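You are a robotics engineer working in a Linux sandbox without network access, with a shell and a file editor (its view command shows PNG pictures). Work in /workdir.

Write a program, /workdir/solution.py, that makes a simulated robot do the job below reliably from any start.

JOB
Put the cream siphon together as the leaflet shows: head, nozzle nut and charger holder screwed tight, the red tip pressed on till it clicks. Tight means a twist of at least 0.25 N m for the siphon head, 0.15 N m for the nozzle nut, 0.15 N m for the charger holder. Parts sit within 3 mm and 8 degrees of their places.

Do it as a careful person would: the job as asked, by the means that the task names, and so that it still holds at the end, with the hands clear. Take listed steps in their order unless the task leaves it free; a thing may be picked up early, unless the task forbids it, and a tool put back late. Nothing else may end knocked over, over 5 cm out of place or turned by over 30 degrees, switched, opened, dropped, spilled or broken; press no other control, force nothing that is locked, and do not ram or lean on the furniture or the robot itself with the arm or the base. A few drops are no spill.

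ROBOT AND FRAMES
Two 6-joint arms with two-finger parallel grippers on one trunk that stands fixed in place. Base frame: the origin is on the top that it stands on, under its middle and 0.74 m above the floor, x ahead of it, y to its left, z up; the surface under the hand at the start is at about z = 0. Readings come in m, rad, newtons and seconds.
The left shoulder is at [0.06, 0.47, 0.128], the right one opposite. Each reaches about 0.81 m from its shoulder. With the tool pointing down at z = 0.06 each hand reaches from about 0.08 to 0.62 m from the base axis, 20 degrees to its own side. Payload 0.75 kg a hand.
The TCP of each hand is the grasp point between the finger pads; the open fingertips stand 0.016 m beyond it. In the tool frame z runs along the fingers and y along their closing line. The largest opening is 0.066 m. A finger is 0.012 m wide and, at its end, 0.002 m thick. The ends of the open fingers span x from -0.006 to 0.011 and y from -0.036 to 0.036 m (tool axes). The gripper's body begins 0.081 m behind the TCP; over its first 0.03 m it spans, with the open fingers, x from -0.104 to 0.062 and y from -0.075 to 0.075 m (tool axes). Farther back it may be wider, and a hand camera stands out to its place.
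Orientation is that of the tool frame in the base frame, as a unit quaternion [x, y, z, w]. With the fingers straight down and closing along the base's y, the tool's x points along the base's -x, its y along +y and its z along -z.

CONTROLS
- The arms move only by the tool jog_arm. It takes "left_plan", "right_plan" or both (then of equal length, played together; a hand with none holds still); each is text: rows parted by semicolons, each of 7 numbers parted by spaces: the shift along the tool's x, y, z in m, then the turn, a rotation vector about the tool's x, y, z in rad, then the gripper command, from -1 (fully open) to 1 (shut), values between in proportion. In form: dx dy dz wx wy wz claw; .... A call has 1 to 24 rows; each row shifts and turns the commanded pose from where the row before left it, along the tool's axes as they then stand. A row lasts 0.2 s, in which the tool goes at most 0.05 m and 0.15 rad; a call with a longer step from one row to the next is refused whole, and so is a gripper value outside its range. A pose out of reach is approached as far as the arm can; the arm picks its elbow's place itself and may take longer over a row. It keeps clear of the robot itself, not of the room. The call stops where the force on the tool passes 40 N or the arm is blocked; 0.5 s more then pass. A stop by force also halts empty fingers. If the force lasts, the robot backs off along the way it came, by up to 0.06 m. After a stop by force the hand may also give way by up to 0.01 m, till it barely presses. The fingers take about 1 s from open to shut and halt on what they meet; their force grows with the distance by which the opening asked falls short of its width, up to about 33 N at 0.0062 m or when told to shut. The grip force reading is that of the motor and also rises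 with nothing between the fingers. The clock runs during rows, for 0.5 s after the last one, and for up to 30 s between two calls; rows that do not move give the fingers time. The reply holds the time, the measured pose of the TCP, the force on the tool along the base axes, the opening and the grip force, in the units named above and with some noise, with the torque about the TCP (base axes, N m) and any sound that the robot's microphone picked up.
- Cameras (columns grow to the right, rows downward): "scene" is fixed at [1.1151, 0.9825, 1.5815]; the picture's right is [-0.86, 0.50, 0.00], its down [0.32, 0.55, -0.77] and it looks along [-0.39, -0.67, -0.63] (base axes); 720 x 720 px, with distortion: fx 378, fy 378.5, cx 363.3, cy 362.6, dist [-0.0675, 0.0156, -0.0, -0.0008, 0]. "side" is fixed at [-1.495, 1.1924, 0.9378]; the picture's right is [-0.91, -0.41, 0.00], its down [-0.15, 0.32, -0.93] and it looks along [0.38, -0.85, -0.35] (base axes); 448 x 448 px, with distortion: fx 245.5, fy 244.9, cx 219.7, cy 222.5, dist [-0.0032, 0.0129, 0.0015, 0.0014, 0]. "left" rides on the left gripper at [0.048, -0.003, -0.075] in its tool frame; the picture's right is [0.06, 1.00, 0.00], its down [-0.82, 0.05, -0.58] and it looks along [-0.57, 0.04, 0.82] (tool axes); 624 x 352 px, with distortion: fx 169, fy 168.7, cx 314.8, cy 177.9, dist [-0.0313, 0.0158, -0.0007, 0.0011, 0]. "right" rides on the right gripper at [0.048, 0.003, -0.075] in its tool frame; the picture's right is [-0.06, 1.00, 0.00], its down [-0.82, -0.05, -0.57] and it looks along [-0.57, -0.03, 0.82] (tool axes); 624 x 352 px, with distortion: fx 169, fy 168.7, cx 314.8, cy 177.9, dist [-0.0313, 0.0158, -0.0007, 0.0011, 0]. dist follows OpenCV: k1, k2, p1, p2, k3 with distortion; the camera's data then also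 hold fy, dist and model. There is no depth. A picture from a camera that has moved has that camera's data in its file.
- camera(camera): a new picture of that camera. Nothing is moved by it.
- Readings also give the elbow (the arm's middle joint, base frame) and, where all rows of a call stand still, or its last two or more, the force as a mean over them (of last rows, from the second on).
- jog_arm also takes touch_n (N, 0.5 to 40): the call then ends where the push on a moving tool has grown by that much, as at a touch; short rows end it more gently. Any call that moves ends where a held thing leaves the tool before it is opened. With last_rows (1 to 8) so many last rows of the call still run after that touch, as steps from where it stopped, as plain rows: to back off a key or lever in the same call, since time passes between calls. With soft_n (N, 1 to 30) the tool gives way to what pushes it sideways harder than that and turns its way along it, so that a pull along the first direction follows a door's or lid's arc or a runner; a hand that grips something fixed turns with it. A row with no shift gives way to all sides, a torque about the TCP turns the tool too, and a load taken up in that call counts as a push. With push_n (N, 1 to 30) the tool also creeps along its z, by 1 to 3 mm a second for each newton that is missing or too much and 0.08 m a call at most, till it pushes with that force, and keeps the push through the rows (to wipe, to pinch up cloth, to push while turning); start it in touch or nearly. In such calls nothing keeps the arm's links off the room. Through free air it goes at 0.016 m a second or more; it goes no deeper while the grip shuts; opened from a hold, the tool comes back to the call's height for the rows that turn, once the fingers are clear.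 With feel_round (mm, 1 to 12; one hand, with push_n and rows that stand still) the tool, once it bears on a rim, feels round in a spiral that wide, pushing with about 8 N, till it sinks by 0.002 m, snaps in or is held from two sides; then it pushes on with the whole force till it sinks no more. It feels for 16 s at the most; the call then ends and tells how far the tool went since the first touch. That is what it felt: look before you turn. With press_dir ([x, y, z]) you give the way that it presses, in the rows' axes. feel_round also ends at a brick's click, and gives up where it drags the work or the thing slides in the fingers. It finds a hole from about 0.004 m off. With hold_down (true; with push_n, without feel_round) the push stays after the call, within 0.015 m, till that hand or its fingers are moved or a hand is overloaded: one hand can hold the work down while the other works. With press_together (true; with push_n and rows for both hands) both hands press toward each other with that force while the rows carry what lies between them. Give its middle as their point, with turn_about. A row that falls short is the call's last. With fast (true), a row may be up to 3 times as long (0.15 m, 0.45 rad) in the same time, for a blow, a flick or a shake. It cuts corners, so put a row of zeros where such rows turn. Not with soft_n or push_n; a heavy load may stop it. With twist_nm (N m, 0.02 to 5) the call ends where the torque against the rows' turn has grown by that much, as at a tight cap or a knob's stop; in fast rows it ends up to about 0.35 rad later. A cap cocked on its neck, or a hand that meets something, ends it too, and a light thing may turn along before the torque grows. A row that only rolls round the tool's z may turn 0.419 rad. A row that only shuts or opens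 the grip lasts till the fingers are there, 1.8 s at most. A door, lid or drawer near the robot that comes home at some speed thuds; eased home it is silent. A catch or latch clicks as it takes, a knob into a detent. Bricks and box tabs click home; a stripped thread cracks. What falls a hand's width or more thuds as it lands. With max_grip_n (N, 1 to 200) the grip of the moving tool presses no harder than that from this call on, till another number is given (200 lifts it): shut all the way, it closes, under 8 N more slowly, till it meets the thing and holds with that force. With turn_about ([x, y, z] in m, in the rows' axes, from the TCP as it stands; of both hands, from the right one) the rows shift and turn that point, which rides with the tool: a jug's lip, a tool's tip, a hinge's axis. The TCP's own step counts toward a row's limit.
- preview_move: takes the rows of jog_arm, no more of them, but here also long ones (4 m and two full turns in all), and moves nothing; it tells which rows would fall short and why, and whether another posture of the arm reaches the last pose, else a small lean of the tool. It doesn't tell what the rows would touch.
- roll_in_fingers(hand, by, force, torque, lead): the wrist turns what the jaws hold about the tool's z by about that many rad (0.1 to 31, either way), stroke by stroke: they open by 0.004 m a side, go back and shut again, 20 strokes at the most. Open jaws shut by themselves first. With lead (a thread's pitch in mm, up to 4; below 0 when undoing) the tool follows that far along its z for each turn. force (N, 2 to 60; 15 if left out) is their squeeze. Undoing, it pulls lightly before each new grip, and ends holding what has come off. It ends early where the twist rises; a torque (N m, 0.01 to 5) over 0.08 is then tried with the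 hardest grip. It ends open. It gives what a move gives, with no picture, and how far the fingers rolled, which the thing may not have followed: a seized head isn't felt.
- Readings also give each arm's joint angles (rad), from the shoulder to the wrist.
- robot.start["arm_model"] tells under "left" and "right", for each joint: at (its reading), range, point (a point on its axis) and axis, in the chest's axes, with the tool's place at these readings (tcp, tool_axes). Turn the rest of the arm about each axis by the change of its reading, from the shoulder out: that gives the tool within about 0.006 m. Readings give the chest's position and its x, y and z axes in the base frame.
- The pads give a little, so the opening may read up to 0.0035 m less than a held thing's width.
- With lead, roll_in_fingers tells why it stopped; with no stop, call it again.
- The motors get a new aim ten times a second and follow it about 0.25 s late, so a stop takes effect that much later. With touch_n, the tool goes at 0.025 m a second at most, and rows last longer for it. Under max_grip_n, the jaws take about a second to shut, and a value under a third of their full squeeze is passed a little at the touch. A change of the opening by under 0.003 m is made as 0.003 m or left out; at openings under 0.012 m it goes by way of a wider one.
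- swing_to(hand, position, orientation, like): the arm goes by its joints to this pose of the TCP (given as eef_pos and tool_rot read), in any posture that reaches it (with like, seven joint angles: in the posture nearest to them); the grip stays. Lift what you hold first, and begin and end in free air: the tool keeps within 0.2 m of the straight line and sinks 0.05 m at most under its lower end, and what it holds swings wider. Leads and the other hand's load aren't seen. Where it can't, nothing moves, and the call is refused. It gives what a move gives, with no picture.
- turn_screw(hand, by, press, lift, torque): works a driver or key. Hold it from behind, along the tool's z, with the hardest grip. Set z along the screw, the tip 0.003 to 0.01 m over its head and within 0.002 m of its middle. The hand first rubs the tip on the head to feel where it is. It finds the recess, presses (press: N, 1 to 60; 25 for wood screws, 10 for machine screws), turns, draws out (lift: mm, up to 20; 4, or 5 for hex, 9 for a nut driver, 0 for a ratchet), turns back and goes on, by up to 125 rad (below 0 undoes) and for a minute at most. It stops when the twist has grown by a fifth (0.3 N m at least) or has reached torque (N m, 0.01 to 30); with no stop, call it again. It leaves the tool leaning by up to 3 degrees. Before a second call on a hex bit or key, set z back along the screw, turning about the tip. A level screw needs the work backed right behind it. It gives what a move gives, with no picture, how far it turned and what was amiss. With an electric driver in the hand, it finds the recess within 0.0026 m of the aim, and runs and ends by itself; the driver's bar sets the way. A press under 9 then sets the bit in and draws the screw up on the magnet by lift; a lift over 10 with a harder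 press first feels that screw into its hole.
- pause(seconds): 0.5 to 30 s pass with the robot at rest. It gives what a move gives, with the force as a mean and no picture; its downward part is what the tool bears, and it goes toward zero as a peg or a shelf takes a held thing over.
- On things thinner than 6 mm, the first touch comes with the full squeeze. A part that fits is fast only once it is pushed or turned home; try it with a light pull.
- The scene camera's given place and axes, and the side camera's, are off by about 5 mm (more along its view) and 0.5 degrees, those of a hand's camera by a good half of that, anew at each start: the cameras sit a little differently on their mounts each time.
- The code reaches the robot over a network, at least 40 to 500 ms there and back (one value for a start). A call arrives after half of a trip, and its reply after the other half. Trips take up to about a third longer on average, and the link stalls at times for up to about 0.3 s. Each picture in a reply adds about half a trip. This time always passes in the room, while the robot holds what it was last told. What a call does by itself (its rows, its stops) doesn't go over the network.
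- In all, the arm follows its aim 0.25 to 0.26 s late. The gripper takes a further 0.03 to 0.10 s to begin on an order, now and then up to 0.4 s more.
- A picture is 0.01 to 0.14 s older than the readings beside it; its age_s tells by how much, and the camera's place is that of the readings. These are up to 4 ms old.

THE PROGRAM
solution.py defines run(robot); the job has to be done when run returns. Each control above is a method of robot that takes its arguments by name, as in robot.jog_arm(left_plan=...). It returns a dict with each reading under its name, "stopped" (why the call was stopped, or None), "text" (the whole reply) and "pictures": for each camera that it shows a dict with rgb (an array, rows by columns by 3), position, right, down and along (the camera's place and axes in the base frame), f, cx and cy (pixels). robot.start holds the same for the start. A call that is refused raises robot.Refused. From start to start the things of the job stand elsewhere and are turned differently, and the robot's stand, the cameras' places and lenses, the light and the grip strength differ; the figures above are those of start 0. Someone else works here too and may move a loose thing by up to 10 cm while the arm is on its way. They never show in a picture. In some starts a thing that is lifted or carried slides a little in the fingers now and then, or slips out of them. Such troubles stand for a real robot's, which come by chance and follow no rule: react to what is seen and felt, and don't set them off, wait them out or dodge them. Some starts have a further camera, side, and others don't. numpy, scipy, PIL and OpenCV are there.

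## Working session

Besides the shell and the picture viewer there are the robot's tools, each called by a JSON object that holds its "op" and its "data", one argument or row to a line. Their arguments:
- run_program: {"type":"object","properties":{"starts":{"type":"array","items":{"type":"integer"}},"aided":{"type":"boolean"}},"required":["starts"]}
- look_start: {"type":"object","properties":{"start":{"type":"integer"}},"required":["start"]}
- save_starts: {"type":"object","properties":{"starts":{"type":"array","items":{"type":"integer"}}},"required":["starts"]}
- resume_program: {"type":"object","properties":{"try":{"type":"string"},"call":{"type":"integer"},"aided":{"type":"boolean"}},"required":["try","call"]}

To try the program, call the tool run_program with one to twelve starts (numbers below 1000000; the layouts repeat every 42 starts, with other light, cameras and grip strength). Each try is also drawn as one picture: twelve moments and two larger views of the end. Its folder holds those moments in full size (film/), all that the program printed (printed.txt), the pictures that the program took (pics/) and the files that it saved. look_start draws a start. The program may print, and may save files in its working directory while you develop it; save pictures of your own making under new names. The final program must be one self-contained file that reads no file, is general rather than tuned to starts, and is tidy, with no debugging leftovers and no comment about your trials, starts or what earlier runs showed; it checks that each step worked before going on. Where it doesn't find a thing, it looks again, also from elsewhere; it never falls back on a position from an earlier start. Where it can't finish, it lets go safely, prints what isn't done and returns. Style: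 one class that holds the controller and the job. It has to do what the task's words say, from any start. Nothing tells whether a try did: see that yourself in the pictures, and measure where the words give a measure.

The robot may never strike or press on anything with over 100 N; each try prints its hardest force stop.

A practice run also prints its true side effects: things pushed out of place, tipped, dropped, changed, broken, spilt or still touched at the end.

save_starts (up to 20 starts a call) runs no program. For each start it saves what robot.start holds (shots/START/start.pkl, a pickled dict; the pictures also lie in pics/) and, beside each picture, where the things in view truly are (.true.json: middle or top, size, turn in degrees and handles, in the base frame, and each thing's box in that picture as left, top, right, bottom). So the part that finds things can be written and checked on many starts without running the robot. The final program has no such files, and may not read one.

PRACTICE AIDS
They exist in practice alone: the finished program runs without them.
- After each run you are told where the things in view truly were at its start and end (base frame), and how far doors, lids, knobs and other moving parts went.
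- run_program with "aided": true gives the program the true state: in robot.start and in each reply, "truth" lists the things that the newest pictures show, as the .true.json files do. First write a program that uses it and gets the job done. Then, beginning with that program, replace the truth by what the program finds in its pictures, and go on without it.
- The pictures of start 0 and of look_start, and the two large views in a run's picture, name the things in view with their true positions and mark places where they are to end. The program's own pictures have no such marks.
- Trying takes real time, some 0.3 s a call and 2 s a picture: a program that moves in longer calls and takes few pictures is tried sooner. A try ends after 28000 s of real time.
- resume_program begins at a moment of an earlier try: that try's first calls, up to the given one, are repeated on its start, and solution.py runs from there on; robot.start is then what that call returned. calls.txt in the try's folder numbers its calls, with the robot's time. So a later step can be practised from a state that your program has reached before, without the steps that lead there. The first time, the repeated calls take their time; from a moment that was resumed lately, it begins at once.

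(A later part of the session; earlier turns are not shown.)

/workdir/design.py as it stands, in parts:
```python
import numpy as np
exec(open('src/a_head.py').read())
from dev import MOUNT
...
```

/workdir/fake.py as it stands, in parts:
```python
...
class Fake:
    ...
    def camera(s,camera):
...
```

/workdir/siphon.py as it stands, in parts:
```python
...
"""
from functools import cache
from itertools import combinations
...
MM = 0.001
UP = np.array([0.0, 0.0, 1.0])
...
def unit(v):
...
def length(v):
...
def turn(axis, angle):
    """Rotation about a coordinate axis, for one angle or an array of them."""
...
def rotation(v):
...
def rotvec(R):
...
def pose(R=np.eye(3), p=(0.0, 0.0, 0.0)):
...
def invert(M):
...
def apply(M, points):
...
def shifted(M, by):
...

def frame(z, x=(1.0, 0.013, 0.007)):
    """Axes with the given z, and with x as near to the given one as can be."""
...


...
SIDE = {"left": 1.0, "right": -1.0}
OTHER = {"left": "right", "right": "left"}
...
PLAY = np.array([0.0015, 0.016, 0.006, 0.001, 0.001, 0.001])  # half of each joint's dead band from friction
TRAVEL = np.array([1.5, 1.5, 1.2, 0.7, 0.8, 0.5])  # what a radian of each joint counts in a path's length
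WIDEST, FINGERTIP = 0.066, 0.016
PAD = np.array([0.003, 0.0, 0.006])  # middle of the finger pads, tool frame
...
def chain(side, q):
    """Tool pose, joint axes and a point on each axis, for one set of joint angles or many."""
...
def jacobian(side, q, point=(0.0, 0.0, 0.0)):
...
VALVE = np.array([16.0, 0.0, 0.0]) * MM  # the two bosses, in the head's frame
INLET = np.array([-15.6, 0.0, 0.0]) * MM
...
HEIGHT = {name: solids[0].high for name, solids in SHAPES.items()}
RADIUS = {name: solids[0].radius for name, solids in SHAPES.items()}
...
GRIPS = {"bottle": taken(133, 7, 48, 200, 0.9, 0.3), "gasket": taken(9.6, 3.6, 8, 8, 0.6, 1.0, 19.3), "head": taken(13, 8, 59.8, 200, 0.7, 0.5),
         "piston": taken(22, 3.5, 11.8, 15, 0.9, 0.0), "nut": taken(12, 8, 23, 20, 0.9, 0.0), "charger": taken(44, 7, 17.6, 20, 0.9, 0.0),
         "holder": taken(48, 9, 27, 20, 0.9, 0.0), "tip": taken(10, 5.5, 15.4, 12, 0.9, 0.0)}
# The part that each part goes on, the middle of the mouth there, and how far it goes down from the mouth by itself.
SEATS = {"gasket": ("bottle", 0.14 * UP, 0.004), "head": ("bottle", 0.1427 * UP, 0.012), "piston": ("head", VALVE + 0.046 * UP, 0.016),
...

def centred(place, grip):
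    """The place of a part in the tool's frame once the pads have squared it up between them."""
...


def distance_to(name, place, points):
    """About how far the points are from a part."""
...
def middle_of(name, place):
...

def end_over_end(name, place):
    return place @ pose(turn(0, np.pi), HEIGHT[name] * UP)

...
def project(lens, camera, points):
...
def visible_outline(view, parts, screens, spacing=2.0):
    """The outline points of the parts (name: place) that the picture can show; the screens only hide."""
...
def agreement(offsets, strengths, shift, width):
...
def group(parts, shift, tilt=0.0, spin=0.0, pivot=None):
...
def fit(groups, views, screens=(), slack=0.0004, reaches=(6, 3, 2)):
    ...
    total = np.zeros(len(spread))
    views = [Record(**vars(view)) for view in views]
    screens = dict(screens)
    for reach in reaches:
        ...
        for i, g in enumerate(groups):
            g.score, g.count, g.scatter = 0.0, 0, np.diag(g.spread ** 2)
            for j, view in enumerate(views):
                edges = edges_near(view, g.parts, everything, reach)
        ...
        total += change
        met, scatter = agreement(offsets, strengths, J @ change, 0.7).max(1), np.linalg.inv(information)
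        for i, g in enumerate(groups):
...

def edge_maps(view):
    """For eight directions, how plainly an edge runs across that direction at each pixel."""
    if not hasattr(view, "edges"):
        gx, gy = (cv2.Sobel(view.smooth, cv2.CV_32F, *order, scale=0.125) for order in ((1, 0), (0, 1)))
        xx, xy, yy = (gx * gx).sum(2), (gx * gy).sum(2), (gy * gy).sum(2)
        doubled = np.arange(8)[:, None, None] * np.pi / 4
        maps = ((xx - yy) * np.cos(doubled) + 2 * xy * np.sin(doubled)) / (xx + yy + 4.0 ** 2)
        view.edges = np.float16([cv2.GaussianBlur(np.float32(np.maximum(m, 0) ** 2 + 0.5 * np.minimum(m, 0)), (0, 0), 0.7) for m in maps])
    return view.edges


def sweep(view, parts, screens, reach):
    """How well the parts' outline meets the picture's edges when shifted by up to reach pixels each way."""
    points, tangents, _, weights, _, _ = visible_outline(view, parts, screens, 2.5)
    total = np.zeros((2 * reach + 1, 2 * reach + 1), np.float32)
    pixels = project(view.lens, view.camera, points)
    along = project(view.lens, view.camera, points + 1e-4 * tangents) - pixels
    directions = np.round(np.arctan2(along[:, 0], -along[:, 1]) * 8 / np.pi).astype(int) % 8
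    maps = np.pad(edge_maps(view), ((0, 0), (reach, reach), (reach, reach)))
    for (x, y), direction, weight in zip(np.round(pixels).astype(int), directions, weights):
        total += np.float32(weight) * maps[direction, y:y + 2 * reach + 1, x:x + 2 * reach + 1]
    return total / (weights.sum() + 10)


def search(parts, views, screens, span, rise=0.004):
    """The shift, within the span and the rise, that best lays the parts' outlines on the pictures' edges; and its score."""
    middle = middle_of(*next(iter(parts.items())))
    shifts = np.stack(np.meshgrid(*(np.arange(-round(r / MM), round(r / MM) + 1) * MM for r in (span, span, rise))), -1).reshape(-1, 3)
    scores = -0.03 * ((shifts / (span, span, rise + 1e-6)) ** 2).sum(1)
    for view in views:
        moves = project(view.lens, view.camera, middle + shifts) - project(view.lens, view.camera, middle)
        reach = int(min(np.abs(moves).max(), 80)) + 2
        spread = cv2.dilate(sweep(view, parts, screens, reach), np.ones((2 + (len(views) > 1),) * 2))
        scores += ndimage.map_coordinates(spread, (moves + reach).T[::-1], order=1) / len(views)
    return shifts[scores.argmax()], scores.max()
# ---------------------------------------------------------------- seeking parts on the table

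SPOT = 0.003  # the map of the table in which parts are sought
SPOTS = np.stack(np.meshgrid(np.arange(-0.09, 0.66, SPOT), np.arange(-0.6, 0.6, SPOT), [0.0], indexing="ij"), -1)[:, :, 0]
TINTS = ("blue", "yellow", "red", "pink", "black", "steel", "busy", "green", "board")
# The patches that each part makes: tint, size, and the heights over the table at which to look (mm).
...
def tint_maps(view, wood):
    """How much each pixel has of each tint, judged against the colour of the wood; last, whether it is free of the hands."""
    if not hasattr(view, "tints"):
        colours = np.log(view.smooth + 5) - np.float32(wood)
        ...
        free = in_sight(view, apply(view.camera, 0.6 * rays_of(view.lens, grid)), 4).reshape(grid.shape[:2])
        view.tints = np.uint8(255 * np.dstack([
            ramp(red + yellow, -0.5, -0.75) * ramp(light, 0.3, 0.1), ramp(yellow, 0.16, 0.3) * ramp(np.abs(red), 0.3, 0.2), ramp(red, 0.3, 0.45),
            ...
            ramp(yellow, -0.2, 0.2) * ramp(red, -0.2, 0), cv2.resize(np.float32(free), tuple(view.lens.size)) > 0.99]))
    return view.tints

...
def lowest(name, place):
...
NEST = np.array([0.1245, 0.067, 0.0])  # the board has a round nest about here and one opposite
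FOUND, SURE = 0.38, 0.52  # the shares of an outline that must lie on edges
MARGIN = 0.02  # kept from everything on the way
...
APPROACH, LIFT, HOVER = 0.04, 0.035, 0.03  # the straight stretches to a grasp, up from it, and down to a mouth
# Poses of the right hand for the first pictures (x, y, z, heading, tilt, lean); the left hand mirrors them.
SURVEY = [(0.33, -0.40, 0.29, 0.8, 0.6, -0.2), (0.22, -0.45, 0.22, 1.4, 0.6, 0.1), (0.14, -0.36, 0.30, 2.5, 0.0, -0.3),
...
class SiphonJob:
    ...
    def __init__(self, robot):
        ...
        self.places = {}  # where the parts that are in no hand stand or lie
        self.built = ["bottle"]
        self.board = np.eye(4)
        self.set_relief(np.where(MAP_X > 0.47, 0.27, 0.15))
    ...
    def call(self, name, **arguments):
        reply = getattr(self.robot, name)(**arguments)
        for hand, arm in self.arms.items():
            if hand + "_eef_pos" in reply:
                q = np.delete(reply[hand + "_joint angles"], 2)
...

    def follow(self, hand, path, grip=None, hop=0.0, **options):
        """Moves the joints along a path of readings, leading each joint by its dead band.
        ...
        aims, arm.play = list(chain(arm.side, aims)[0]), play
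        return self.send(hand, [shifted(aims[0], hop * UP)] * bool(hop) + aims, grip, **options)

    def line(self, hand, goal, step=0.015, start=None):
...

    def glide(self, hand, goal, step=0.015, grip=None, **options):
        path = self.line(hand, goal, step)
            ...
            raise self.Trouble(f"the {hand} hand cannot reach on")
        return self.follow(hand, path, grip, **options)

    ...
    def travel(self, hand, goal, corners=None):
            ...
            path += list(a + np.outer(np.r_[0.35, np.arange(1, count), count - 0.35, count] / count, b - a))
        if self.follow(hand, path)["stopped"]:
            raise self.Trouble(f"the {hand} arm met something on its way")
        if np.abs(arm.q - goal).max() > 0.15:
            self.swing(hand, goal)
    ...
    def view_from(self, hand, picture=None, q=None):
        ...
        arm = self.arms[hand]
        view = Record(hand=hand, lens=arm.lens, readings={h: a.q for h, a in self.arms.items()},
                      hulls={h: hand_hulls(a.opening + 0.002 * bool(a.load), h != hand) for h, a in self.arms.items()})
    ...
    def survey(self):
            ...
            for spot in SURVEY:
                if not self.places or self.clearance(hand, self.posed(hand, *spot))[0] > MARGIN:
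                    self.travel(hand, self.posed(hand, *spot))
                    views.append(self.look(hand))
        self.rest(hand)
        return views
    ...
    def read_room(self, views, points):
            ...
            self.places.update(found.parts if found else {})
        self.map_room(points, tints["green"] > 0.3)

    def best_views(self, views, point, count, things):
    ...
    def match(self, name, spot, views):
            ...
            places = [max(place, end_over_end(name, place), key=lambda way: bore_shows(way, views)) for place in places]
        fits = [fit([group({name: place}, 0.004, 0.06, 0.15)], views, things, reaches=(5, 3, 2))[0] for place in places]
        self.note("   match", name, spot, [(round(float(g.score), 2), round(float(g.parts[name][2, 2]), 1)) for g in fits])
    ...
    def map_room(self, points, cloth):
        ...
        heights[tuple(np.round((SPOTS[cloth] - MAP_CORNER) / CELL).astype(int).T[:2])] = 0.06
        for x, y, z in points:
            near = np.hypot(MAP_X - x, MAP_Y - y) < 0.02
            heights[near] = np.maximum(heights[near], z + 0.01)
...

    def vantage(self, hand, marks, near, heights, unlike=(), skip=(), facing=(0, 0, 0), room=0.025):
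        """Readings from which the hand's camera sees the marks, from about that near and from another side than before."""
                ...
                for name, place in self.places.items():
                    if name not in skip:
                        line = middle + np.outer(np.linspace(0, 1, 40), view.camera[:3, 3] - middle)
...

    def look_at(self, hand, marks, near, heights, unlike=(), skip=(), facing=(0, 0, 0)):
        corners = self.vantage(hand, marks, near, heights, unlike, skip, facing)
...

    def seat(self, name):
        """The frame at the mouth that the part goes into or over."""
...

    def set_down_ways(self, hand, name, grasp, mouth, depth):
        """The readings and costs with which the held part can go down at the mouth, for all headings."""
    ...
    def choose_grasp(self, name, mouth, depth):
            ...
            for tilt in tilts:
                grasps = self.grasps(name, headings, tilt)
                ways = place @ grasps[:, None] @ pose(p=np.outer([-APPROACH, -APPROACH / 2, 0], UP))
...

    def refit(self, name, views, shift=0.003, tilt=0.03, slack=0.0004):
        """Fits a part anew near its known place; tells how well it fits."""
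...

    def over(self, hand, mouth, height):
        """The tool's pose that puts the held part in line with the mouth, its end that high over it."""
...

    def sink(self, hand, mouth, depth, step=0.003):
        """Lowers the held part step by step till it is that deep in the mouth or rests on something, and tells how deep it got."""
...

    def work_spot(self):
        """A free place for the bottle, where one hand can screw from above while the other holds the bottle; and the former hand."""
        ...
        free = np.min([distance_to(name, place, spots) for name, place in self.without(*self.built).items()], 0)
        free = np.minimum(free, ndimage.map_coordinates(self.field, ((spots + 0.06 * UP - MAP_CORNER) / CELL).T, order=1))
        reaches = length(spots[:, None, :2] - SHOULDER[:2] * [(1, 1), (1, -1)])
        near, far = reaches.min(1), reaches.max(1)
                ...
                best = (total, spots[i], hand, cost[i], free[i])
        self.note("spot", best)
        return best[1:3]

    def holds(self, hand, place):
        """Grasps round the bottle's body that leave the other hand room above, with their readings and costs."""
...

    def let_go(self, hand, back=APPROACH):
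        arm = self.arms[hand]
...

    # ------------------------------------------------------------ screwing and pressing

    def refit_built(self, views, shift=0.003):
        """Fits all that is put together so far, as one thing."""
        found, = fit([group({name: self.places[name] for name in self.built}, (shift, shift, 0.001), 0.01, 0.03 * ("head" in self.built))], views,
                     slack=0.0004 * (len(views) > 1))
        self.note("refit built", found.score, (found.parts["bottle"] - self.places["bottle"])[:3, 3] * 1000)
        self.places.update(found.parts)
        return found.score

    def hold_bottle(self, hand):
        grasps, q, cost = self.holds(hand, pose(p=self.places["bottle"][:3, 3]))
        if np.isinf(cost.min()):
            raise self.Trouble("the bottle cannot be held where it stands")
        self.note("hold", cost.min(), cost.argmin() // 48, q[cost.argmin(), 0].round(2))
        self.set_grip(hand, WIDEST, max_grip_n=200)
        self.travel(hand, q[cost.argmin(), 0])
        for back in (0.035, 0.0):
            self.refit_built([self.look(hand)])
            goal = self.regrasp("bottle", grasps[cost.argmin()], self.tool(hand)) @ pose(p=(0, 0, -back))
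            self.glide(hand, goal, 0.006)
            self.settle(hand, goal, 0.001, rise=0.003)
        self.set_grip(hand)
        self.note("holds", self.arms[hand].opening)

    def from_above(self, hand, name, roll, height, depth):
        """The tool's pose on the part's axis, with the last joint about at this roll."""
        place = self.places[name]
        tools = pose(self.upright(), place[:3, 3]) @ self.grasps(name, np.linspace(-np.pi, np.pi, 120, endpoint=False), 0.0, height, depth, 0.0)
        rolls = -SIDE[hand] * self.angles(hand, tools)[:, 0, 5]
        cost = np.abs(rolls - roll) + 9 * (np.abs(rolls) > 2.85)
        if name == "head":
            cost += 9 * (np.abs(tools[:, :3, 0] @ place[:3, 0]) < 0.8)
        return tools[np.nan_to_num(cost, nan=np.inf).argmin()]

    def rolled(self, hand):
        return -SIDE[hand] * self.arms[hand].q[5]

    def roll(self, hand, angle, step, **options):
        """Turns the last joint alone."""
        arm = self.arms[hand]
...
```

```bash
cd /workdir && cp -r src src_v1 && python - <<'E'
import re
def sub(path, old, new, count=1):
    s=open(path).read(); assert old in s, (path, old[:60]); open(path,'w').write(s.replace(old,new,count))
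def between(path, a, b, new):
    s=open(path).read(); i=s.index(a); k=s.index(b,i) if b else len(s); open(path,'w').write(s[:i]+new+s[k:])

sub('src/a_head.py','from functools import cache','from contextlib import suppress\nfrom functools import cache')
between('src/b_parts.py','# The part that each part goes on','def centred','''

def seated(base, axis, mouth, depth, entered, loose, home, push=3.0):
    return Record(base=base, axis=axis, mouth=mouth * MM, depth=depth * MM, entered=entered * MM, loose=loose * MM, home=home * MM, push=push)


# The parts in the leaflet's order: what each goes on and where; the height of the mouth there; how far the hand lowers it from the
# mouth, and how far at least; the height of its end when it lies loose and when it is home (mm); the push that sets it on (N).
SEATS = {"gasket": seated("bottle", 0 * UP, 140, 5, 2, 132, 132), "head": seated("bottle", 0 * UP, 142.7, 10, 5, 134, 128, 4.5),
         "piston": seated("head", VALVE, 46, 16, 4, 30, 30), "nut": seated("head", VALVE, 56, 16, 5, 40, 37),
         "charger": seated("head", INLET, 42.3, 11, 5, 32, 32), "holder": seated("head", INLET, 96, 57, 18, 39, 33),
         "tip": seated("nut", 0 * UP, 33.5, 6, 2, 29, 22, 6.0)}
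# How the hand takes a part from above to drive it home: where the pads meet it and how far that is from the fingertips, and how far
# the hand rises to turn back; for a thread also its pitch (m) and the twist that counts as tight (N m).
DRIVES = {"head": Record(height=0.015, depth=0.008, lift=0.04, pitch=0.002, tight=0.25),
          "nut": Record(height=0.014, depth=0.004, lift=0.0, pitch=0.001, tight=0.15),
          "holder": Record(height=0.06, depth=0.008, lift=0.0, pitch=0.0015, tight=0.15),
          "tip": Record(height=0.031, depth=0.002)}


''')
sub('src/b_parts.py','def end_over_end','''def moved(parts, M):
    return {name: M @ place for name, place in parts.items()}


def end_over_end''')

# fitting
sub('src/c_fit.py','''    views = [Record(**vars(view)) for view in views]
''','')
sub('src/c_fit.py','''            g.score, g.count, g.scatter = 0.0, 0, np.diag(g.spread ** 2)
''','''            g.score, g.views = 0.0, views
''')
between('src/c_fit.py','        met, scatter = agreement','def edge_maps','''        met = agreement(offsets, strengths, J @ change, 0.7).max(1)
        views = [nudged(view, shift) for view, shift in zip(views, change[6 * len(groups):].reshape(-1, 3))]
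        for i, g in enumerate(groups):
            shift, R = change[6 * i:6 * i + 3], rotation(change[6 * i + 3:6 * i + 6])
            g.parts, g.pivot, g.views = moved(g.parts, pose(R, g.pivot + shift - R @ g.pivot)), g.pivot + shift, views
            g.score = (met * weights)[owner == i].sum() / (weights[owner == i].sum() + 5)
    return groups


def nudged(view, shift):
    """The view with its hand taken to be that much elsewhere."""
    (to_tool, hulls), other = view.hands
    return Record(**{**vars(view), "camera": shifted(view.camera, shift), "hands": [(to_tool @ pose(p=-shift), hulls), other]})


def best_of(fits):
    """The best of several fits of the same groups; the first, unless another is plainly better."""
    return max(fits, key=lambda groups: sum(g.score for g in groups) + 0.025 * (groups is fits[0]))


''')
between('src/c_fit.py','def edge_maps',None,'''def edge_maps(view):
    """For eight directions, how plainly an edge runs across that direction at each pixel."""
    if "edges" not in view.maps:
        gx, gy = (cv2.Sobel(view.smooth, cv2.CV_32F, *order, scale=0.125) for order in ((1, 0), (0, 1)))
        xx, xy, yy = (gx * gx).sum(2), (gx * gy).sum(2), (gy * gy).sum(2)
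        doubled = np.arange(8)[:, None, None] * np.pi / 4
        maps = ((xx - yy) * np.cos(doubled) + 2 * xy * np.sin(doubled)) / (xx + yy + 4.0 ** 2)
        view.maps["edges"] = np.float16([cv2.GaussianBlur(np.float32(np.maximum(m, 0) ** 2 + 0.5 * np.minimum(m, 0)), (0, 0), 0.7) for m in maps])
    return view.maps["edges"]


def sweep(view, points, tangents, weights, reach):
    """How well an outline meets the picture's edges when shifted by up to reach pixels each way."""
    total = np.zeros((2 * reach + 1, 2 * reach + 1), np.float32)
    pixels = project(view.lens, view.camera, points)
    along = project(view.lens, view.camera, points + 1e-4 * tangents) - pixels
    directions = np.round(np.arctan2(along[:, 0], -along[:, 1]) * 8 / np.pi).astype(int) % 8
    maps = np.pad(edge_maps(view), ((0, 0), (reach, reach), (reach, reach)))
    for (x, y), direction, weight in zip(np.round(pixels).astype(int), directions, weights):
        total += np.float32(weight) * maps[direction, y:y + 2 * reach + 1, x:x + 2 * reach + 1]
    return total / (weights.sum() + 10)


def search(parts, views, screens, span, rise=0.004):
    """The shift, within the span and the rise, that best lays the parts' outlines on the pictures' edges; and its score."""
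    shifts = np.stack(np.meshgrid(*(np.arange(-round(r / MM), round(r / MM) + 1) * MM for r in (span, span, rise))), -1).reshape(-1, 3)
    scores = -0.03 * ((shifts / (span, span, rise + 1e-6)) ** 2).sum(1)
    for view in views:
        points, tangents, _, weights, _, _ = visible_outline(view, parts, screens, 2.5)
        if len(points):
            moves = project(view.lens, view.camera, points.mean(0) + shifts) - project(view.lens, view.camera, points.mean(0))
            reach = int(min(np.abs(moves).max(), 80)) + 2
            spread = cv2.dilate(sweep(view, points, tangents, weights, reach), np.ones((2 + (len(views) > 1),) * 2))
            scores += ndimage.map_coordinates(spread, (moves + reach).T[::-1], order=1) / len(views)
    return shifts[scores.argmax()], scores.max()


def sought(parts, views, screens, span, rise=0.004):
    return moved(parts, pose(p=search(parts, views, screens, span, rise)[0]))


''')
sub('src/c_seek.py','if not hasattr(view, "tints"):','if "tints" not in view.maps:')
sub('src/c_seek.py','view.tints = ','view.maps["tints"] = ')
sub('src/c_seek.py','return view.tints','return view.maps["tints"]')
sub('src/a_head.py','def frame(z,','''def about(point, spin):
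    """The move that turns by a rotation vector about a point."""
    return pose(rotation(spin), point - rotation(spin) @ point)


def frame(z,''')

# motion
sub('src/d_motion.py','view = Record(hand=hand, lens=arm.lens,','view = Record(hand=hand, lens=arm.lens, maps={},')
sub('src/d_motion.py','''        self.built = ["bottle"]
''','''        self.built = {"bottle": 0.0}  # what is put together so far, with the height of each part on its base
        self.turner = None  # the hand that works from above while the other holds the bottle
        self.sounds = []
''')
sub('src/d_motion.py','''        for hand, arm in self.arms.items():
            if hand + "_eef_pos" in reply:''','''        self.sounds += [str(reply["heard"])] if reply.get("heard") else []
        for hand, arm in self.arms.items():
            if hand + "_eef_pos" in reply:''')
sub('src/d_motion.py','''    def follow(self, hand, path, grip=None, hop=0.0, **options):''','''    def follow(self, hand, path, hop=0.0):''')
sub('src/d_motion.py','''        return self.send(hand, [shifted(aims[0], hop * UP)] * bool(hop) + aims, grip, **options)
''','''        reply = self.send(hand, [shifted(aims[0], hop * UP)] * bool(hop) + aims)
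        if arm.load and arm.opening < 0.4 * GRIPS[arm.load.name].width:
            name, arm.load = arm.load.name, None
            raise self.Trouble(f"the {name} slipped out of the {hand} hand")
        if reply["stopped"]:
            raise self.Trouble(f"the {hand} arm was stopped on its way")
        return reply
''')
sub('src/d_motion.py','def glide(self, hand, goal, step=0.015, grip=None, **options):','def glide(self, hand, goal, step=0.015):')
sub('src/d_motion.py','return self.follow(hand, path, grip, **options)','return self.follow(hand, path)')
sub('src/d_motion.py','''        if self.follow(hand, path)["stopped"]:
            raise self.Trouble(f"the {hand} arm met something on its way")
''','''        self.follow(hand, path)
''')
sub('src/d_motion.py','''                if not self.places or self.clearance(hand, self.posed(hand, *spot))[0] > MARGIN:
                    self.travel(hand, self.posed(hand, *spot))
                    views.append(self.look(hand))
''','''                goal = self.posed(hand, *spot)
                corners = (not self.places or self.clearance(hand, goal)[0] > MARGIN) and self.plan(hand, goal)
                if corners:
                    self.travel(hand, goal, corners)
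                    views.append(self.look(hand))
''')

# seeing
sub('src/e_see.py','''        self.map_room(points, tints["green"] > 0.3)
''','''        gap = np.median([lowest(name, place) - BOARD * (self.past_board(middle_of(name, place)) < 0) for name, place in self.places.items()] + [0])
        self.note("gap", gap)
        self.places = moved(self.places, pose(p=-gap * UP))
        for arm in self.arms.values():
            arm.errors[12:15] -= gap * UP
        self.map_room(points - gap * UP, tints["green"] > 0.3)
''')
sub('src/e_see.py','views, things, reaches=(5, 3, 2))[0]','views, things, 0.0004 if len(views) > 3 else 0.0012, (5, 3, 2))[0]')
sub('src/e_see.py','= 0.06\n        for x, y, z in points:','= 0.08\n        for x, y, z in np.vstack([points, self.leaflet(points)]):')
sub('src/e_see.py','''    def vantage(self, hand, marks, near, heights, unlike=(), skip=(), facing=(0, 0, 0), room=0.025):''','''    def leaflet(self, points):
        """Points all over the leaflet, which is the steep sheet that most of the given points lie on."""
        points = points[points[:, 0] > 0.25]
        if len(points) < 10:
            return points
        a, b, c = points[self.random.integers(len(points), size=(3, 500))]
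        normals = unit(np.cross(b - a, c - a))
        on = (np.abs(((points - a[:, None]) * normals[:, None]).sum(-1)) < 0.008) & (length(normals[:, :2]) > 0.7)[:, None]
        points = points[on[on.sum(1).argmax()]]
        middle = np.median(points, 0)
        points = points[length(points - middle) < 0.35]
        along = unit(np.cross(np.linalg.svd(points - points.mean(0), full_matrices=False)[2][2], UP))
        slope = np.polyfit(points[:, 2], points - np.outer(points @ along, along), 1)
        ends = np.percentile(points @ along, (1, 99))
        spare = np.clip(LEAFLET[0] - np.ptp(ends), 0.02, 0.08)
        return np.array([slope[1] + z * slope[0] + s * along for z in np.linspace(0.01, LEAFLET[1], 12) for s in np.arange(ends[0] - spare, ends[1] + spare, CELL)])

    def vantage(self, hand, marks, near, heights, unlike=(), facing=(0, 0, 0), room=0.025):''')
sub('src/e_see.py','if name not in skip:','if length(apply(invert(place), middle)[:2]) > RADIUS[name]:')
between('src/e_see.py','    def look_at(',None,'''    def look_at(self, hand, marks, near, heights, unlike=(), facing=(0, 0, 0)):
        corners = self.vantage(hand, marks, near, heights, unlike, facing)
        if corners is None:
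            return None
        self.travel(hand, corners[-1], corners)
        return self.look(hand)

    def look_round(self, name, place, count, near, heights=(0.55, 1.2), views=()):
        """More pictures of a place where a part should be, each from another side."""
        views = list(views)
        marks = apply(place, [(0, 0, 0), (0, 0, HEIGHT[name])] + [(RADIUS[name] * np.cos(a), RADIUS[name] * np.sin(a), HEIGHT[name] / 2) for a in range(6)])
        hands = sorted(self.arms, key=lambda hand: -SIDE[hand] * place[1, 3])
        for _ in range(count):
            facing = -place[:3, 2] * (name == "holder" and not views and abs(place[2, 2]) < 0.6)
            for hand in hands:
                view = self.look_at(hand, marks, near, heights, [view.camera[:3, 3] for view in views], facing)
                if view:
                    views.append(view)
                    break
        return views

    def locate(self, name):
        """Finds the exact place of a part on the table; seeks it round about, then on the whole table, if it is no longer there."""
        for _ in range(3):
            if name in self.places:
                place = self.places[name]
                spot = middle_of(name, place) * (1, 1, 0)
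                views = self.look_round(name, place, 2, 0.1 + HEIGHT[name] / 2)
                found = self.match(name, spot, views)
                if found and found.score > SURE - 0.05:
                    self.places.update(found.parts)
                    return
                if not self.seek([name], self.look_round(name, place, 3, 0.22, views=views[1:]), spot):
                    continue
                del self.places[name]
            self.seek([name], self.survey())
        raise self.Trouble(f"the {name} is nowhere to be seen")

    # ------------------------------------------------------------ the siphon so far

    def stand(self, place):
        """Takes the bottle to stand upright at this place, with its parts on it. Its x axis counts as that of the head."""
        heading = np.arctan2(place[1, 0], place[0, 0])
        self.places["bottle"] = pose(turn(2, heading), middle_of("bottle", place) - HEIGHT["bottle"] / 2 * UP)
        for name, height in list(self.built.items())[1:]:
            self.places[name] = self.seat(name, height)

    def seat(self, name, height=None):
        """The frame on the part's axis at this height on its base, or at the mouth that it goes into or over."""
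        seat = SEATS[name]
        return self.places[seat.base] @ pose(p=seat.axis + (height or seat.mouth) * UP)

    def refit_built(self, views, spins=(0.0,)):
        """Fits all that is put together as one thing, also when turned by these angles."""
        parts, foot = {name: self.places[name] for name in self.built}, self.places["bottle"][:3, 3]
        shift = search(parts, views, {}, 0.01)[0]
        starts = [parts] + [moved(parts, shifted(about(foot, spin * UP), shift)) for spin in spins]
        found, = best_of([fit([group(start, (0.003, 0.003, 0.001), 0.0, 0.08 * ("head" in parts))], views, slack=0.001 * (len(views) > 1))
                          for start in starts])
        self.note("refit built", found.score, (found.parts["bottle"] - self.places["bottle"])[:3, 3] * 1000, rotvec((found.parts["bottle"] @ invert(self.places["bottle"]))[:3, :3])[2])
        if found.score < FOUND:
            raise self.Trouble("the bottle is not where it stood")
        self.stand(found.parts["bottle"])

    def find_siphon(self):
        self.locate("bottle")
        self.stand(self.places["bottle"])
        if "head" in self.built:
            self.refit_built(self.look_round("head", self.places["head"], 2, 0.15, (0.4, 0.9)), np.arange(20) * np.pi / 10)

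    def fit_with_top(self, name, places, views, *spread, **pivot):
        """Fits a part, from each of these places, together with the top of the siphon. The first picture's hand sets the frame."""
        below = {other: self.places[other] for other in self.built if other != name}
        top = {other: place for other, place in below.items() if other not in ("bottle", "gasket") or "head" not in below}
        base = next(iter(top))

        def fitted(place, top, views):
            groups = [group({name: place}, *spread, **pivot), group(top, 0.002, 0.0, 0.02 * ("head" in top))]
            return fit(groups, views, below, 0.003 * (np.arange(len(views)) > 0))

        shown = sought(top, views[:1], {name: places[0]}, 0.008)
        agreed = views[:1] + [nudged(view, -search(shown, [view], {name: places[0]}, 0.012, 0.008)[0]) for view in views[1:]]
        first = best_of([fitted(places[0], top, views), fitted(places[0], shown, agreed)])
        shown, agreed = first[1].parts, first[1].views
        starts = [sought({name: place}, agreed, {**below, **shown}, 0.008, 0.008)[name] for place in places]
        part, fixed = best_of([first] + [fitted(start, shown, agreed) for start in starts])
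        self.note("fit", name, part.score, (middle_of(name, part.parts[name]) - middle_of(name, places[0])) * 1000, "top", fixed.score,
                  (fixed.parts[base] - top[base])[:3, 3] * 1000, "eye", (fixed.views[-1].camera - views[-1].camera)[:3, 3] * 1000, "first" * (part is first[0]))
        if fixed.score < FOUND - 0.05:
            raise self.Trouble("the bottle is not where it stood")
        self.stand(fixed.parts[base] @ invert(top[base]) @ self.places["bottle"])
        return part.parts[name], part.score

    def inspect(self, name, views=None):
        """Looks whether the part is on its seat, and books it as built or not. Tells how far it is from home."""
        seat = SEATS[name]
        height = self.built.get(name, seat.loose)
        views = views or self.look_round(name, self.seat(name, height), 2, 0.09 + HEIGHT[name] / 2, (0.2, 0.7))
        guess = self.seat(name, height)
        spins = [0.0]
        if name == "head":
            guess[:3, :3] = frame(UP, self.places.get(name, guess)[:3, 0])
            spins = np.arange(20) * np.pi / 10
        place, score = self.fit_with_top(name, guess @ pose(turn(2, spins)), views, (0.0015, 0.0015, 0.003), 0.06, 0.08 * (name == "head"))
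        off = apply(invert(self.seat(name, seat.home)), middle_of(name, place)) - HEIGHT[name] / 2 * UP
        askew = np.arccos(min(place[2, 2], 1.0))
        self.note("inspect", name, score, off * 1000, askew)
        if score > FOUND and length(off[:2]) < 0.003 and askew < 0.11 and off[2] < seat.loose - seat.home + (0.0075 if name in DRIVES else 0.0028):
            self.built[name] = float(np.clip(seat.home + off[2], seat.home, seat.loose + 0.003 * (name == "tip")))
            self.stand(pose(place[:3, :3] @ rotation(np.cross(UP, place[2, :3])), self.places["bottle"][:3, 3]) if name == "head" else self.places["bottle"])
            return off[2]
        self.built.pop(name, None)
        if score > FOUND:
            self.places[name] = place
        elif self.on_siphon(name):
            del self.places[name]
        return np.inf

    def on_siphon(self, name):
        return name in self.places and self.places[name][2, 3] > 0.11

''')
sub('src/d_motion.py','FOUND, SURE =','LEAFLET = (0.42, 0.27)  # its width and height\nFOUND, SURE =')

# hands
between('src/f_hands.py','    def seat(self, name)','    def set_down_ways','')
between('src/f_hands.py','    def refit(self','    def over(self','''    def refit(self, name, view):
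        """Fits a loose part anew, to one picture from near by."""
        place = self.places[name]
        screens = {other: at for other, at in self.without(name).items() if distance_to(other, at, middle_of(name, place)) < 0.12}
        spin = 0.1 if abs(place[2, 2]) < 0.6 or name == "head" else 0.0
        found, = best_of([fit([group(start, (0.002, 0.002, 0.001), 0.01, spin)], [view], screens, slack=0)
                          for start in ({name: place}, sought({name: place}, [view], screens, 0.008, 0.002))])
        self.note("refit", name, found.score, (middle_of(name, found.parts[name]) - middle_of(name, place)) * 1000)
        if found.score < FOUND:
            raise self.Trouble(f"the {name} is not where it lay")
        self.places.update(found.parts)

    def close_on(self, hand, name, force):
        self.set_grip(hand, max_grip_n=force)
        self.note("width", name, self.arms[hand].opening)
        if not 0.6 < self.arms[hand].opening / GRIPS[name].width < 1.35:
            raise self.Trouble(f"the {hand} hand missed the {name}")

    def take(self, name, mouth, depth):
        """Takes a loose part up, and returns the hand that holds it."""
        grip = GRIPS[name]
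        hand, grasp, q = self.choose_grasp(name, mouth, depth)
        self.rest(OTHER[hand])
        self.set_grip(hand, grip.width + 2 * GAP, max_grip_n=200)
        self.travel(hand, q)
        for back in (0.6 * APPROACH, 0):
            self.refit(name, self.look(hand))
            goal = self.regrasp(name, grasp, self.tool(hand)) @ pose(p=(0, 0, -back))
            self.glide(hand, goal, 0.006)
            self.settle(hand, goal, 0.0015 if back else 0.0008, rise=0.003 if back else 0.001)
        tool, lift = self.tool(hand), LIFT + depth * self.on_siphon(name)
        self.close_on(hand, name, grip.force)
        self.arms[hand].load = Record(name=name, place=centred(invert(tool) @ self.places.pop(name), grip), taken_at=tool, lift=lift)
        self.glide(hand, shifted(tool, lift * UP), 0.006)
        return hand

    def put_back(self, hand):
        """Puts what the hand holds down where it was taken from."""
        arm = self.arms[hand]
        above = shifted(arm.load.taken_at, arm.load.lift * UP)
        if arm.load.name in SEATS:
            *aside, height = self.offset(hand, self.seat(arm.load.name))
            if length(aside) < 0.02 and height < HOVER:
                self.glide(hand, shifted(self.tool(hand), (HOVER - height) * UP), 0.005)
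        self.travel(hand, self.reachable(hand, np.array([[above, arm.load.taken_at]]))[0][0, 0])
        self.glide(hand, shifted(arm.load.taken_at, 0.004 * UP), 0.005)
        self.settle(hand, shifted(arm.load.taken_at, 0.001 * UP), 0.001, tries=3)
        self.let_go(hand)

    def sight(self, hand):
        """Fits the held part, which may have slid or turned between the pads, and the siphon to pictures of both hands."""
        views = [self.look(hand), self.look(OTHER[hand])]
        load, tool = self.arms[hand].load, self.tool(hand)
        starts = [tool @ about(PAD, (0, angle, 0)) @ load.place for angle in (0, -0.15, 0.15, -0.35, 0.35)]
        place, score = self.fit_with_top(load.name, starts, views, 0.0015, 0.05, 0.05 * (load.name == "head"), pivot=apply(tool, PAD))
        if score < FOUND - 0.05:
            raise self.Trouble(f"the {load.name} is not in the hand as it should be")
        load.place = invert(tool) @ place

''')
between('src/f_hands.py','    def sink(self','    def work_spot','''    def sink(self, hand, mouth, depth, push):
        """Lowers the held part step by step till it is that deep in the mouth or meets that push, and tells how deep it got."""
        arm = self.arms[hand]
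        give = np.clip(push * (jacobian(arm.side, arm.q)[2] ** 2 / STIFFNESS).sum(), 0.0045, 0.016)
        height, behind, easy = self.offset(hand, mouth)[2], 0.0, (arm.aim, arm.play)
        for _ in range(40):
            if height < 0.0005 - depth or behind > give:
                break
            asked = min(0.005 if height < -0.02 and not behind else 0.003, height + depth + 0.001)
            reply = self.glide(hand, self.over(hand, mouth, height - asked), 0.004)
            gained = height - self.offset(hand, mouth)[2]
            height, behind = height - gained, max(0.0, behind + asked - 1.5 * gained)
            if behind < 0.003:
                easy = (arm.aim, arm.play)
            self.note("   sink", self.offset(hand, mouth) * 1000, behind * 1000, give * 1000, reply[hand + "_ft_force"])
        if behind >= 0.003:
            self.send(hand, [easy[0]])
            arm.play = easy[1]
        return -height

''')
sub('src/a_head.py','TRAVEL = ','STIFFNESS = np.array([200.0, 200.0, 200.0, 50.0, 50.0, 15.0])  # N m for each radian by which a joint is held back\nTRAVEL = ')
sub('src/f_hands.py','''        free = np.minimum(free, ndimage.map_coordinates(self.field, ((spots + 0.06 * UP - MAP_CORNER) / CELL).T, order=1))
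''','''        for height, wider in ((0.06, 0.0), (0.26, 0.075)):
            free = np.minimum(free, ndimage.map_coordinates(self.field, ((spots + height * UP - MAP_CORNER) / CELL).T, order=1) - wider)
''')
sub('src/f_hands.py','''        self.note("spot", best)
''','''        self.note("spot", best)
        if len(best) == 1:
            raise self.Trouble("there is no free place to work at")
''')
between('src/f_hands.py','    def let_go(',None,'''    def withdraw(self, hand, back=APPROACH):
        """Opens the fingers, if they are shut, and draws them back."""
        arm = self.arms[hand]
        if arm.grip == 1:
            self.set_grip(hand, arm.opening + 0.012, max_grip_n=200)
        goal = self.tool(hand) @ pose(p=(0, 0, -back))
        self.glide(hand, goal, 0.006)
        self.settle(hand, goal, 0.005, rise=0.006)
        arm.strained = True

    def let_go(self, hand):
        arm = self.arms[hand]
        self.places[arm.load.name] = self.tool(hand) @ arm.load.place
        arm.load = None
        self.withdraw(hand)

''')
open('src/g_screw.py','w').write('''    # ------------------------------------------------------------ screwing and pressing

    def hold_bottle(self, hand):
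        grasps, q, cost = self.holds(hand, self.places["bottle"])
        if np.isinf(cost.min()):
            raise self.Trouble("the bottle cannot be held where it stands")
        self.note("hold", cost.min(), cost.argmin() // 48, q[cost.argmin(), 0].round(2))
        self.set_grip(hand, WIDEST, max_grip_n=200)
        self.travel(hand, q[cost.argmin(), 0])
        for back in (0.035, 0.0):
            self.refit_built([self.look(hand)])
            goal = self.regrasp("bottle", grasps[cost.argmin()], self.tool(hand)) @ pose(p=(0, 0, -back))
            self.glide(hand, goal, 0.006)
            self.settle(hand, goal, 0.001, rise=0.003)
        self.close_on(hand, "bottle", 200)

    def from_above(self, name, roll):
        """The turner's pose on the part's axis, with its last joint about at this roll and its fingers beside what is in their way."""
        drive, place = DRIVES[name], self.places[name]
        tools = place @ self.grasps(name, np.linspace(-np.pi, np.pi, 120, endpoint=False), 0.0, drive.height, drive.depth, 0.0)
        rolls = -SIDE[self.turner] * self.angles(self.turner, tools)[:, 0, 5]
        cost = np.abs(rolls - roll) + 9 * (np.abs(rolls) > 2.85)
        if name in ("head", "tip"):
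            cost += 9 * (np.abs(tools[:, :3, 0] @ place[:3, 0]) < 0.8)
        if np.isnan(cost).all():
            raise self.Trouble(f"the {name} cannot be reached from above")
        return tools[np.nanargmin(cost)]

    def rolled(self):
        return -SIDE[self.turner] * self.arms[self.turner].q[5]

    def roll(self, angle, step, **options):
        """Turns the turner's last joint alone; positive angles tighten."""
        count = int(abs(angle) / step) + 1
        return self.send(self.turner, list(self.arms[self.turner].aim @ pose(turn(2, angle * np.arange(1, count + 1) / count))), **options)

    def twist(self, reply):
        """The torque against the turner's tightening."""
        arm = self.arms[self.turner]
        return -chain(arm.side, arm.q)[0][:3, 2] @ reply[self.turner + "_moment"]

    def hold_and_hover(self, name, roll):
        """One hand takes hold of the bottle, and the other opens over the part."""
        self.rest(self.turner)
        self.hold_bottle(OTHER[self.turner])
        self.set_grip(self.turner, GRIPS[name].width + 0.013, max_grip_n=200)
        goal = self.angles(self.turner, shifted(self.from_above(name, roll), APPROACH * UP))[0]
        if np.isnan(goal).any():
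            raise self.Trouble(f"the {name} cannot be reached from above")
        self.travel(self.turner, goal)

    def reach_round(self, name, heights):
        """Lowers the turner on the part's axis by these heights, looking anew before each."""
        for up in heights:
            self.refit_built([self.look(self.turner)], np.arange(-3, 4) * 0.3 if name == "head" and up else (0.0,))
            goal = shifted(self.from_above(name, self.rolled()), up * UP)
            self.glide(self.turner, goal, 0.007)
            self.settle(self.turner, goal, 0.002 if up else 0.0008, UP * (FINGERTIP - DRIVES[name].depth), 0.004 if up else 0.0015)

    def tighten(self, tight, friction):
        """Turns on in small steps till the twist is well over tight, or stays over it while the fingers slide.

        Not so if the wrist runs out of turn or the part runs free."""
        felt = []
        while self.rolled() < 2.82:
            reply = self.roll(0.08 if felt and felt[-1] > tight else 0.12, 0.05)
            felt.append(self.twist(reply) - friction)
            self.note("   tighten", self.rolled(), felt[-1], reply[OTHER[self.turner] + "_moment"][2])
            if felt[-1] > tight + SURPLUS and self.twist(self.call("pause", seconds=0.5)) - friction > tight + 0.6 * SURPLUS:
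                return True
            if len(felt) >= 14 and np.median(felt[-14:]) > tight + 0.3 * SURPLUS and np.mean(felt[-5:]) < np.mean(felt[-14:-9]) + 0.03:
                return True
            if len(felt) >= 5 and max(felt[-5:]) < 0.04:
                break
        return False

    def screw(self, name):
        """Screws a part that lies on its thread tight, stroke by stroke."""
        hand, drive, seat = self.turner, DRIVES[name], SEATS[name]
        self.hold_and_hover(name, -STROKE - 0.2)
        idle, snags = [self.twist(self.roll(0.1, 0.05)) for _ in range(2)], 0
        for stroke in range(11):
            self.reach_round(name, (0.02, 0) if drive.lift or not stroke else (0,))
            self.close_on(hand, name, 12)
            start, tight = self.rolled(), False
            self.glide(hand, shifted(self.tool(hand), -0.002 * UP))
            reply = self.roll(STROKE - 0.05 - start, 0.25, twist_nm=0.1)
            left = self.built[name] - seat.home - drive.pitch * (self.rolled() - start) / (2 * np.pi)
            self.note("stroke", start, self.rolled(), "left", left * 1000, self.twist(reply), reply[OTHER[hand] + "_moment"][2], np.round(idle, 2))
            if not reply["stopped"]:
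                idle.append(self.twist(reply))
            elif left > 0.5 * (seat.loose - seat.home) and snags < 2:
                snags += 1
                self.roll(-min(1.5, self.rolled() + 2.85), 0.2)
            else:
                self.set_grip(hand, max_grip_n=200)
                tight = self.tighten(drive.tight, np.clip(np.median(idle), 0.0, 0.2))
            angle = self.rolled() - start
            self.built[name] = max(seat.home, self.built[name] - drive.pitch * angle / (2 * np.pi))
            self.stand(self.places["bottle"] @ pose(turn(2, -angle * (name == "head"))))
            if tight:
                return
            if drive.lift:
                self.withdraw(hand, drive.lift)
            else:
                self.set_grip(hand, GRIPS[name].width + 0.012, max_grip_n=200)
            self.roll(-SIDE[hand] * self.angles(hand, self.from_above(name, -STROKE))[0, 5] - self.rolled(), 0.41)
        raise self.Trouble(f"the {name} does not come tight")

    def press(self, name):
        """Presses a part straight down till it clicks."""
        hand, arm = self.turner, self.arms[self.turner]
        self.hold_and_hover(name, 0.0)
        self.reach_round(name, (0.02, 0))
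        self.close_on(hand, name, 200)
        start, self.sounds = self.tool(hand), []
        for _ in range(18):
            sunk = start[2, 3] - self.tool(hand)[2, 3]
            push = self.glide(hand, shifted(start, -(sunk + 0.003) * UP), 0.002)[hand + "_ft_force"][2]
            self.note("   press", (self.tool(hand) - start)[:3, 3] * 1000, push)
            if any("snap" in sound or "click" in sound for sound in self.sounds) or push > 33 or sunk > 0.016:
                break
        self.send(hand, [chain(arm.side, arm.q)[0]])

''')
open('src/h_job.py','w').write('''    # ------------------------------------------------------------ the steps

    def place_bottle(self):
        """Stands the bottle where both hands can work on it."""
        self.find_siphon()
        spot, self.turner = self.work_spot()
        if length((spot - self.places["bottle"][:3, 3])[:2]) > 0.001:
            ground = pose(p=spot)
            hand = self.take("bottle", ground, 0.0)
            self.bring(hand, ground, 0.0)
            self.lower(hand, ground, 0.008, 0.002)
            self.sink(hand, ground, 0.02, 6.0)
            self.let_go(hand)
            self.find_siphon()
            if length(self.places["bottle"][:3, 3] - spot) > 0.02:
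                raise self.Trouble("the bottle does not stand where it was put")

    def line_up(self, hand, name):
        """Brings the held part just over its mouth, till the pictures show it in line."""
        for _ in range(6):
            self.sight(hand)
            *aside, height = self.offset(hand, self.seat(name))
            self.note("offset", self.offset(hand, self.seat(name)) * 1000, (self.tool(hand) @ self.arms[hand].load.place)[:2, 2])
            if length(aside) < 0.0005 and height < 0.0055:
                return
            high = height > 0.014 or length(aside) > 0.004
            self.lower(hand, self.seat(name), 0.01 if high else 0.003, 0.002 if high else 0.0004)

    def put_on(self, name):
        """Takes a part up and sets it on its seat, while the other hand watches from the side."""
        seat = SEATS[name]
        if not self.on_siphon(name):
            self.locate(name)
        hand = self.take(name, self.seat(name), seat.depth)
        self.bring(hand, self.seat(name), seat.depth)
        marks = np.vstack([apply(self.seat(name), np.outer([-0.015, 0], UP)), apply(self.tool(hand) @ self.arms[hand].load.place, -0.002 * UP)])
        if not self.look_at(OTHER[hand], marks, 0.11, (0.15, 0.6), [self.view_from(hand).camera[:3, 3]]):
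            raise self.Trouble(f"the seat of the {name} cannot be watched")
        for peck in range(5):
            self.line_up(hand, name)
            mouth = shifted(self.seat(name), 0.0008 * (peck > 1) * turn(2, 2.1 * peck)[0])
            depth = self.sink(hand, mouth, seat.depth, seat.push)
            self.note("sunk", depth * 1000)
            if depth > seat.entered:
                break
            self.glide(hand, self.over(hand, mouth, 0.009), 0.004)
        else:
            raise self.Trouble(f"the {name} does not go onto its seat")
        self.let_go(hand)
        if np.isinf(self.inspect(name, [self.look(hand), self.look(OTHER[hand])])):
            raise self.Trouble(f"the {name} does not sit right")

    def assemble(self, name):
        """One step of the leaflet."""
        if name == "bottle":
            return self.place_bottle()
        if name not in self.built:
            self.put_on(name)
        if name in DRIVES:
            (self.press if name == "tip" else self.screw)(name)
            self.withdraw(self.turner, 0.045)
            self.withdraw(OTHER[self.turner], 0.06)
            self.rest(OTHER[self.turner])
            if self.inspect(name) > 0.0022:
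                raise self.Trouble(f"the {name} is not home")

    def clear_hands(self):
        """Puts down what is held, lets go of what is gripped, and takes both hands out of the way."""
        hands = sorted(self.arms, key=lambda hand: (bool(self.arms[hand].load), -self.tool(hand)[2, 3]))
        for hand in hands * 2:
            arm = self.arms[hand]
            with suppress(self.Trouble, self.robot.Refused):
                if arm.load:
                    self.put_back(hand)
                elif arm.grip == 1 or self.clearance(hand, arm.q)[0] < 0.004:
                    self.withdraw(hand, 0.05)
            with suppress(self.Trouble, self.robot.Refused):
                self.rest(hand)

    def achieve(self, name):
        """Tries a step till it has worked, looking at how things stand after each trouble."""
        for attempt in range(ATTEMPTS):
            try:
                if attempt % 3 == 2:
                    self.seek([other for other in LOOKS if other not in self.built and not self.on_siphon(other)], self.survey())
                if attempt and name in SEATS:
                    self.find_siphon()
                    self.inspect(name)
                self.assemble(name)
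                return True
            except (self.Trouble, self.robot.Refused) as trouble:
                print(f"{name}: {trouble}")
                self.note("TROUBLE", trouble)
            finally:
                self.clear_hands()
        return False

    def run(self):
        self.take_stock()
        steps = ["bottle", *SEATS]
        while steps and self.achieve(steps[0]):
            steps.pop(0)
        print("Not done: " + ", ".join(steps) if steps else "The siphon is put together.")
''')
sub('src/d_motion.py','# Poses of the right hand','STROKE = 2.6  # the wrist rolls that far each way\nSURPLUS = 0.15  # threads are twisted that much harder than asked (N m)\nATTEMPTS = 7\n# Poses of the right hand')
sub('src/f_hands.py','self.grasps(name, headings, tilt)','self.grasps(name, headings, tilt)')
E
./build.sh && grep -n "upright\|THREADS\|skip\|screens(" siphon.py; cat fake.py | head -70
```

```text
1377:        """Takes the bottle to stand upright at this place, with its parts on it. Its x axis counts as that of the head."""
"""a kinematic stand-in for the robot, to catch slips in the code without a run"""
from harness import *
class Fake:
    class Refused(Exception): pass
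    def __init__(s,n=0):
        from tools import truth
        s.start=pickle.load(open(f'/workdir/shots/{n}/start.pkl','rb')); s.start['truth']=list(truth(n).values())
        s.q={h:np.delete(s.start['arm_model'][h]['at'],2) for h in SIDE}; s.M={h:chain(SIDE[h],s.q[h])[0] for h in SIDE}; s.w={h:0.066 for h in SIDE}; s.t=0
        s.mount={h:invert(s.M[h])@picture_pose(s.start['pictures'][h]) for h in SIDE}
    def reply(s):
        r={'stopped':None,'text':'','time':s.t}
        for h in SIDE: r.update({h+'_eef_pos':s.M[h][:3,3].tolist(),h+'_joint angles':np.insert(s.q[h],2,0).tolist(),h+'_grip_width':s.w[h],h+'_ft_force':[0,0,0],h+'_moment':[0,0,0]})
        return r
    def jog_arm(s,**k):
        for h in SIDE:
            for row in k.get(h+'_plan','').split(';'):
                if not row: continue
                v=np.array(row.split(),float); assert length(v[:3])<=0.05 and length(v[3:6])<=0.15
                s.M[h]=s.M[h]@pose(rotation(v[3:6]),v[:3]); q=nearest(postures(SIDE[h],s.M[h]),s.q[h]); assert not np.isnan(q).any(); s.q[h]=q; s.w[h]=0.033*(1-v[6]); s.t+=0.2
        s.t+=0.7; return s.reply()
    def camera(s,camera):
        p=dict(s.start['pictures'][camera]); C=s.M[camera]@s.mount[camera]; p.update(position=C[:3,3],right=C[:3,0],down=C[:3,1],along=C[:3,2]); return {'pictures':{camera:p}}
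if __name__=='__main__':
    import solution,sys
    r=Fake(int(sys.argv[1])); os.makedirs('/tmp/fake',exist_ok=True); os.chdir('/tmp/fake')
    Dev.calibrate=lambda s,v:np.array([[0.6,0,0.1]]*3)
    solution.run(r); print(open('log.txt').read())
```

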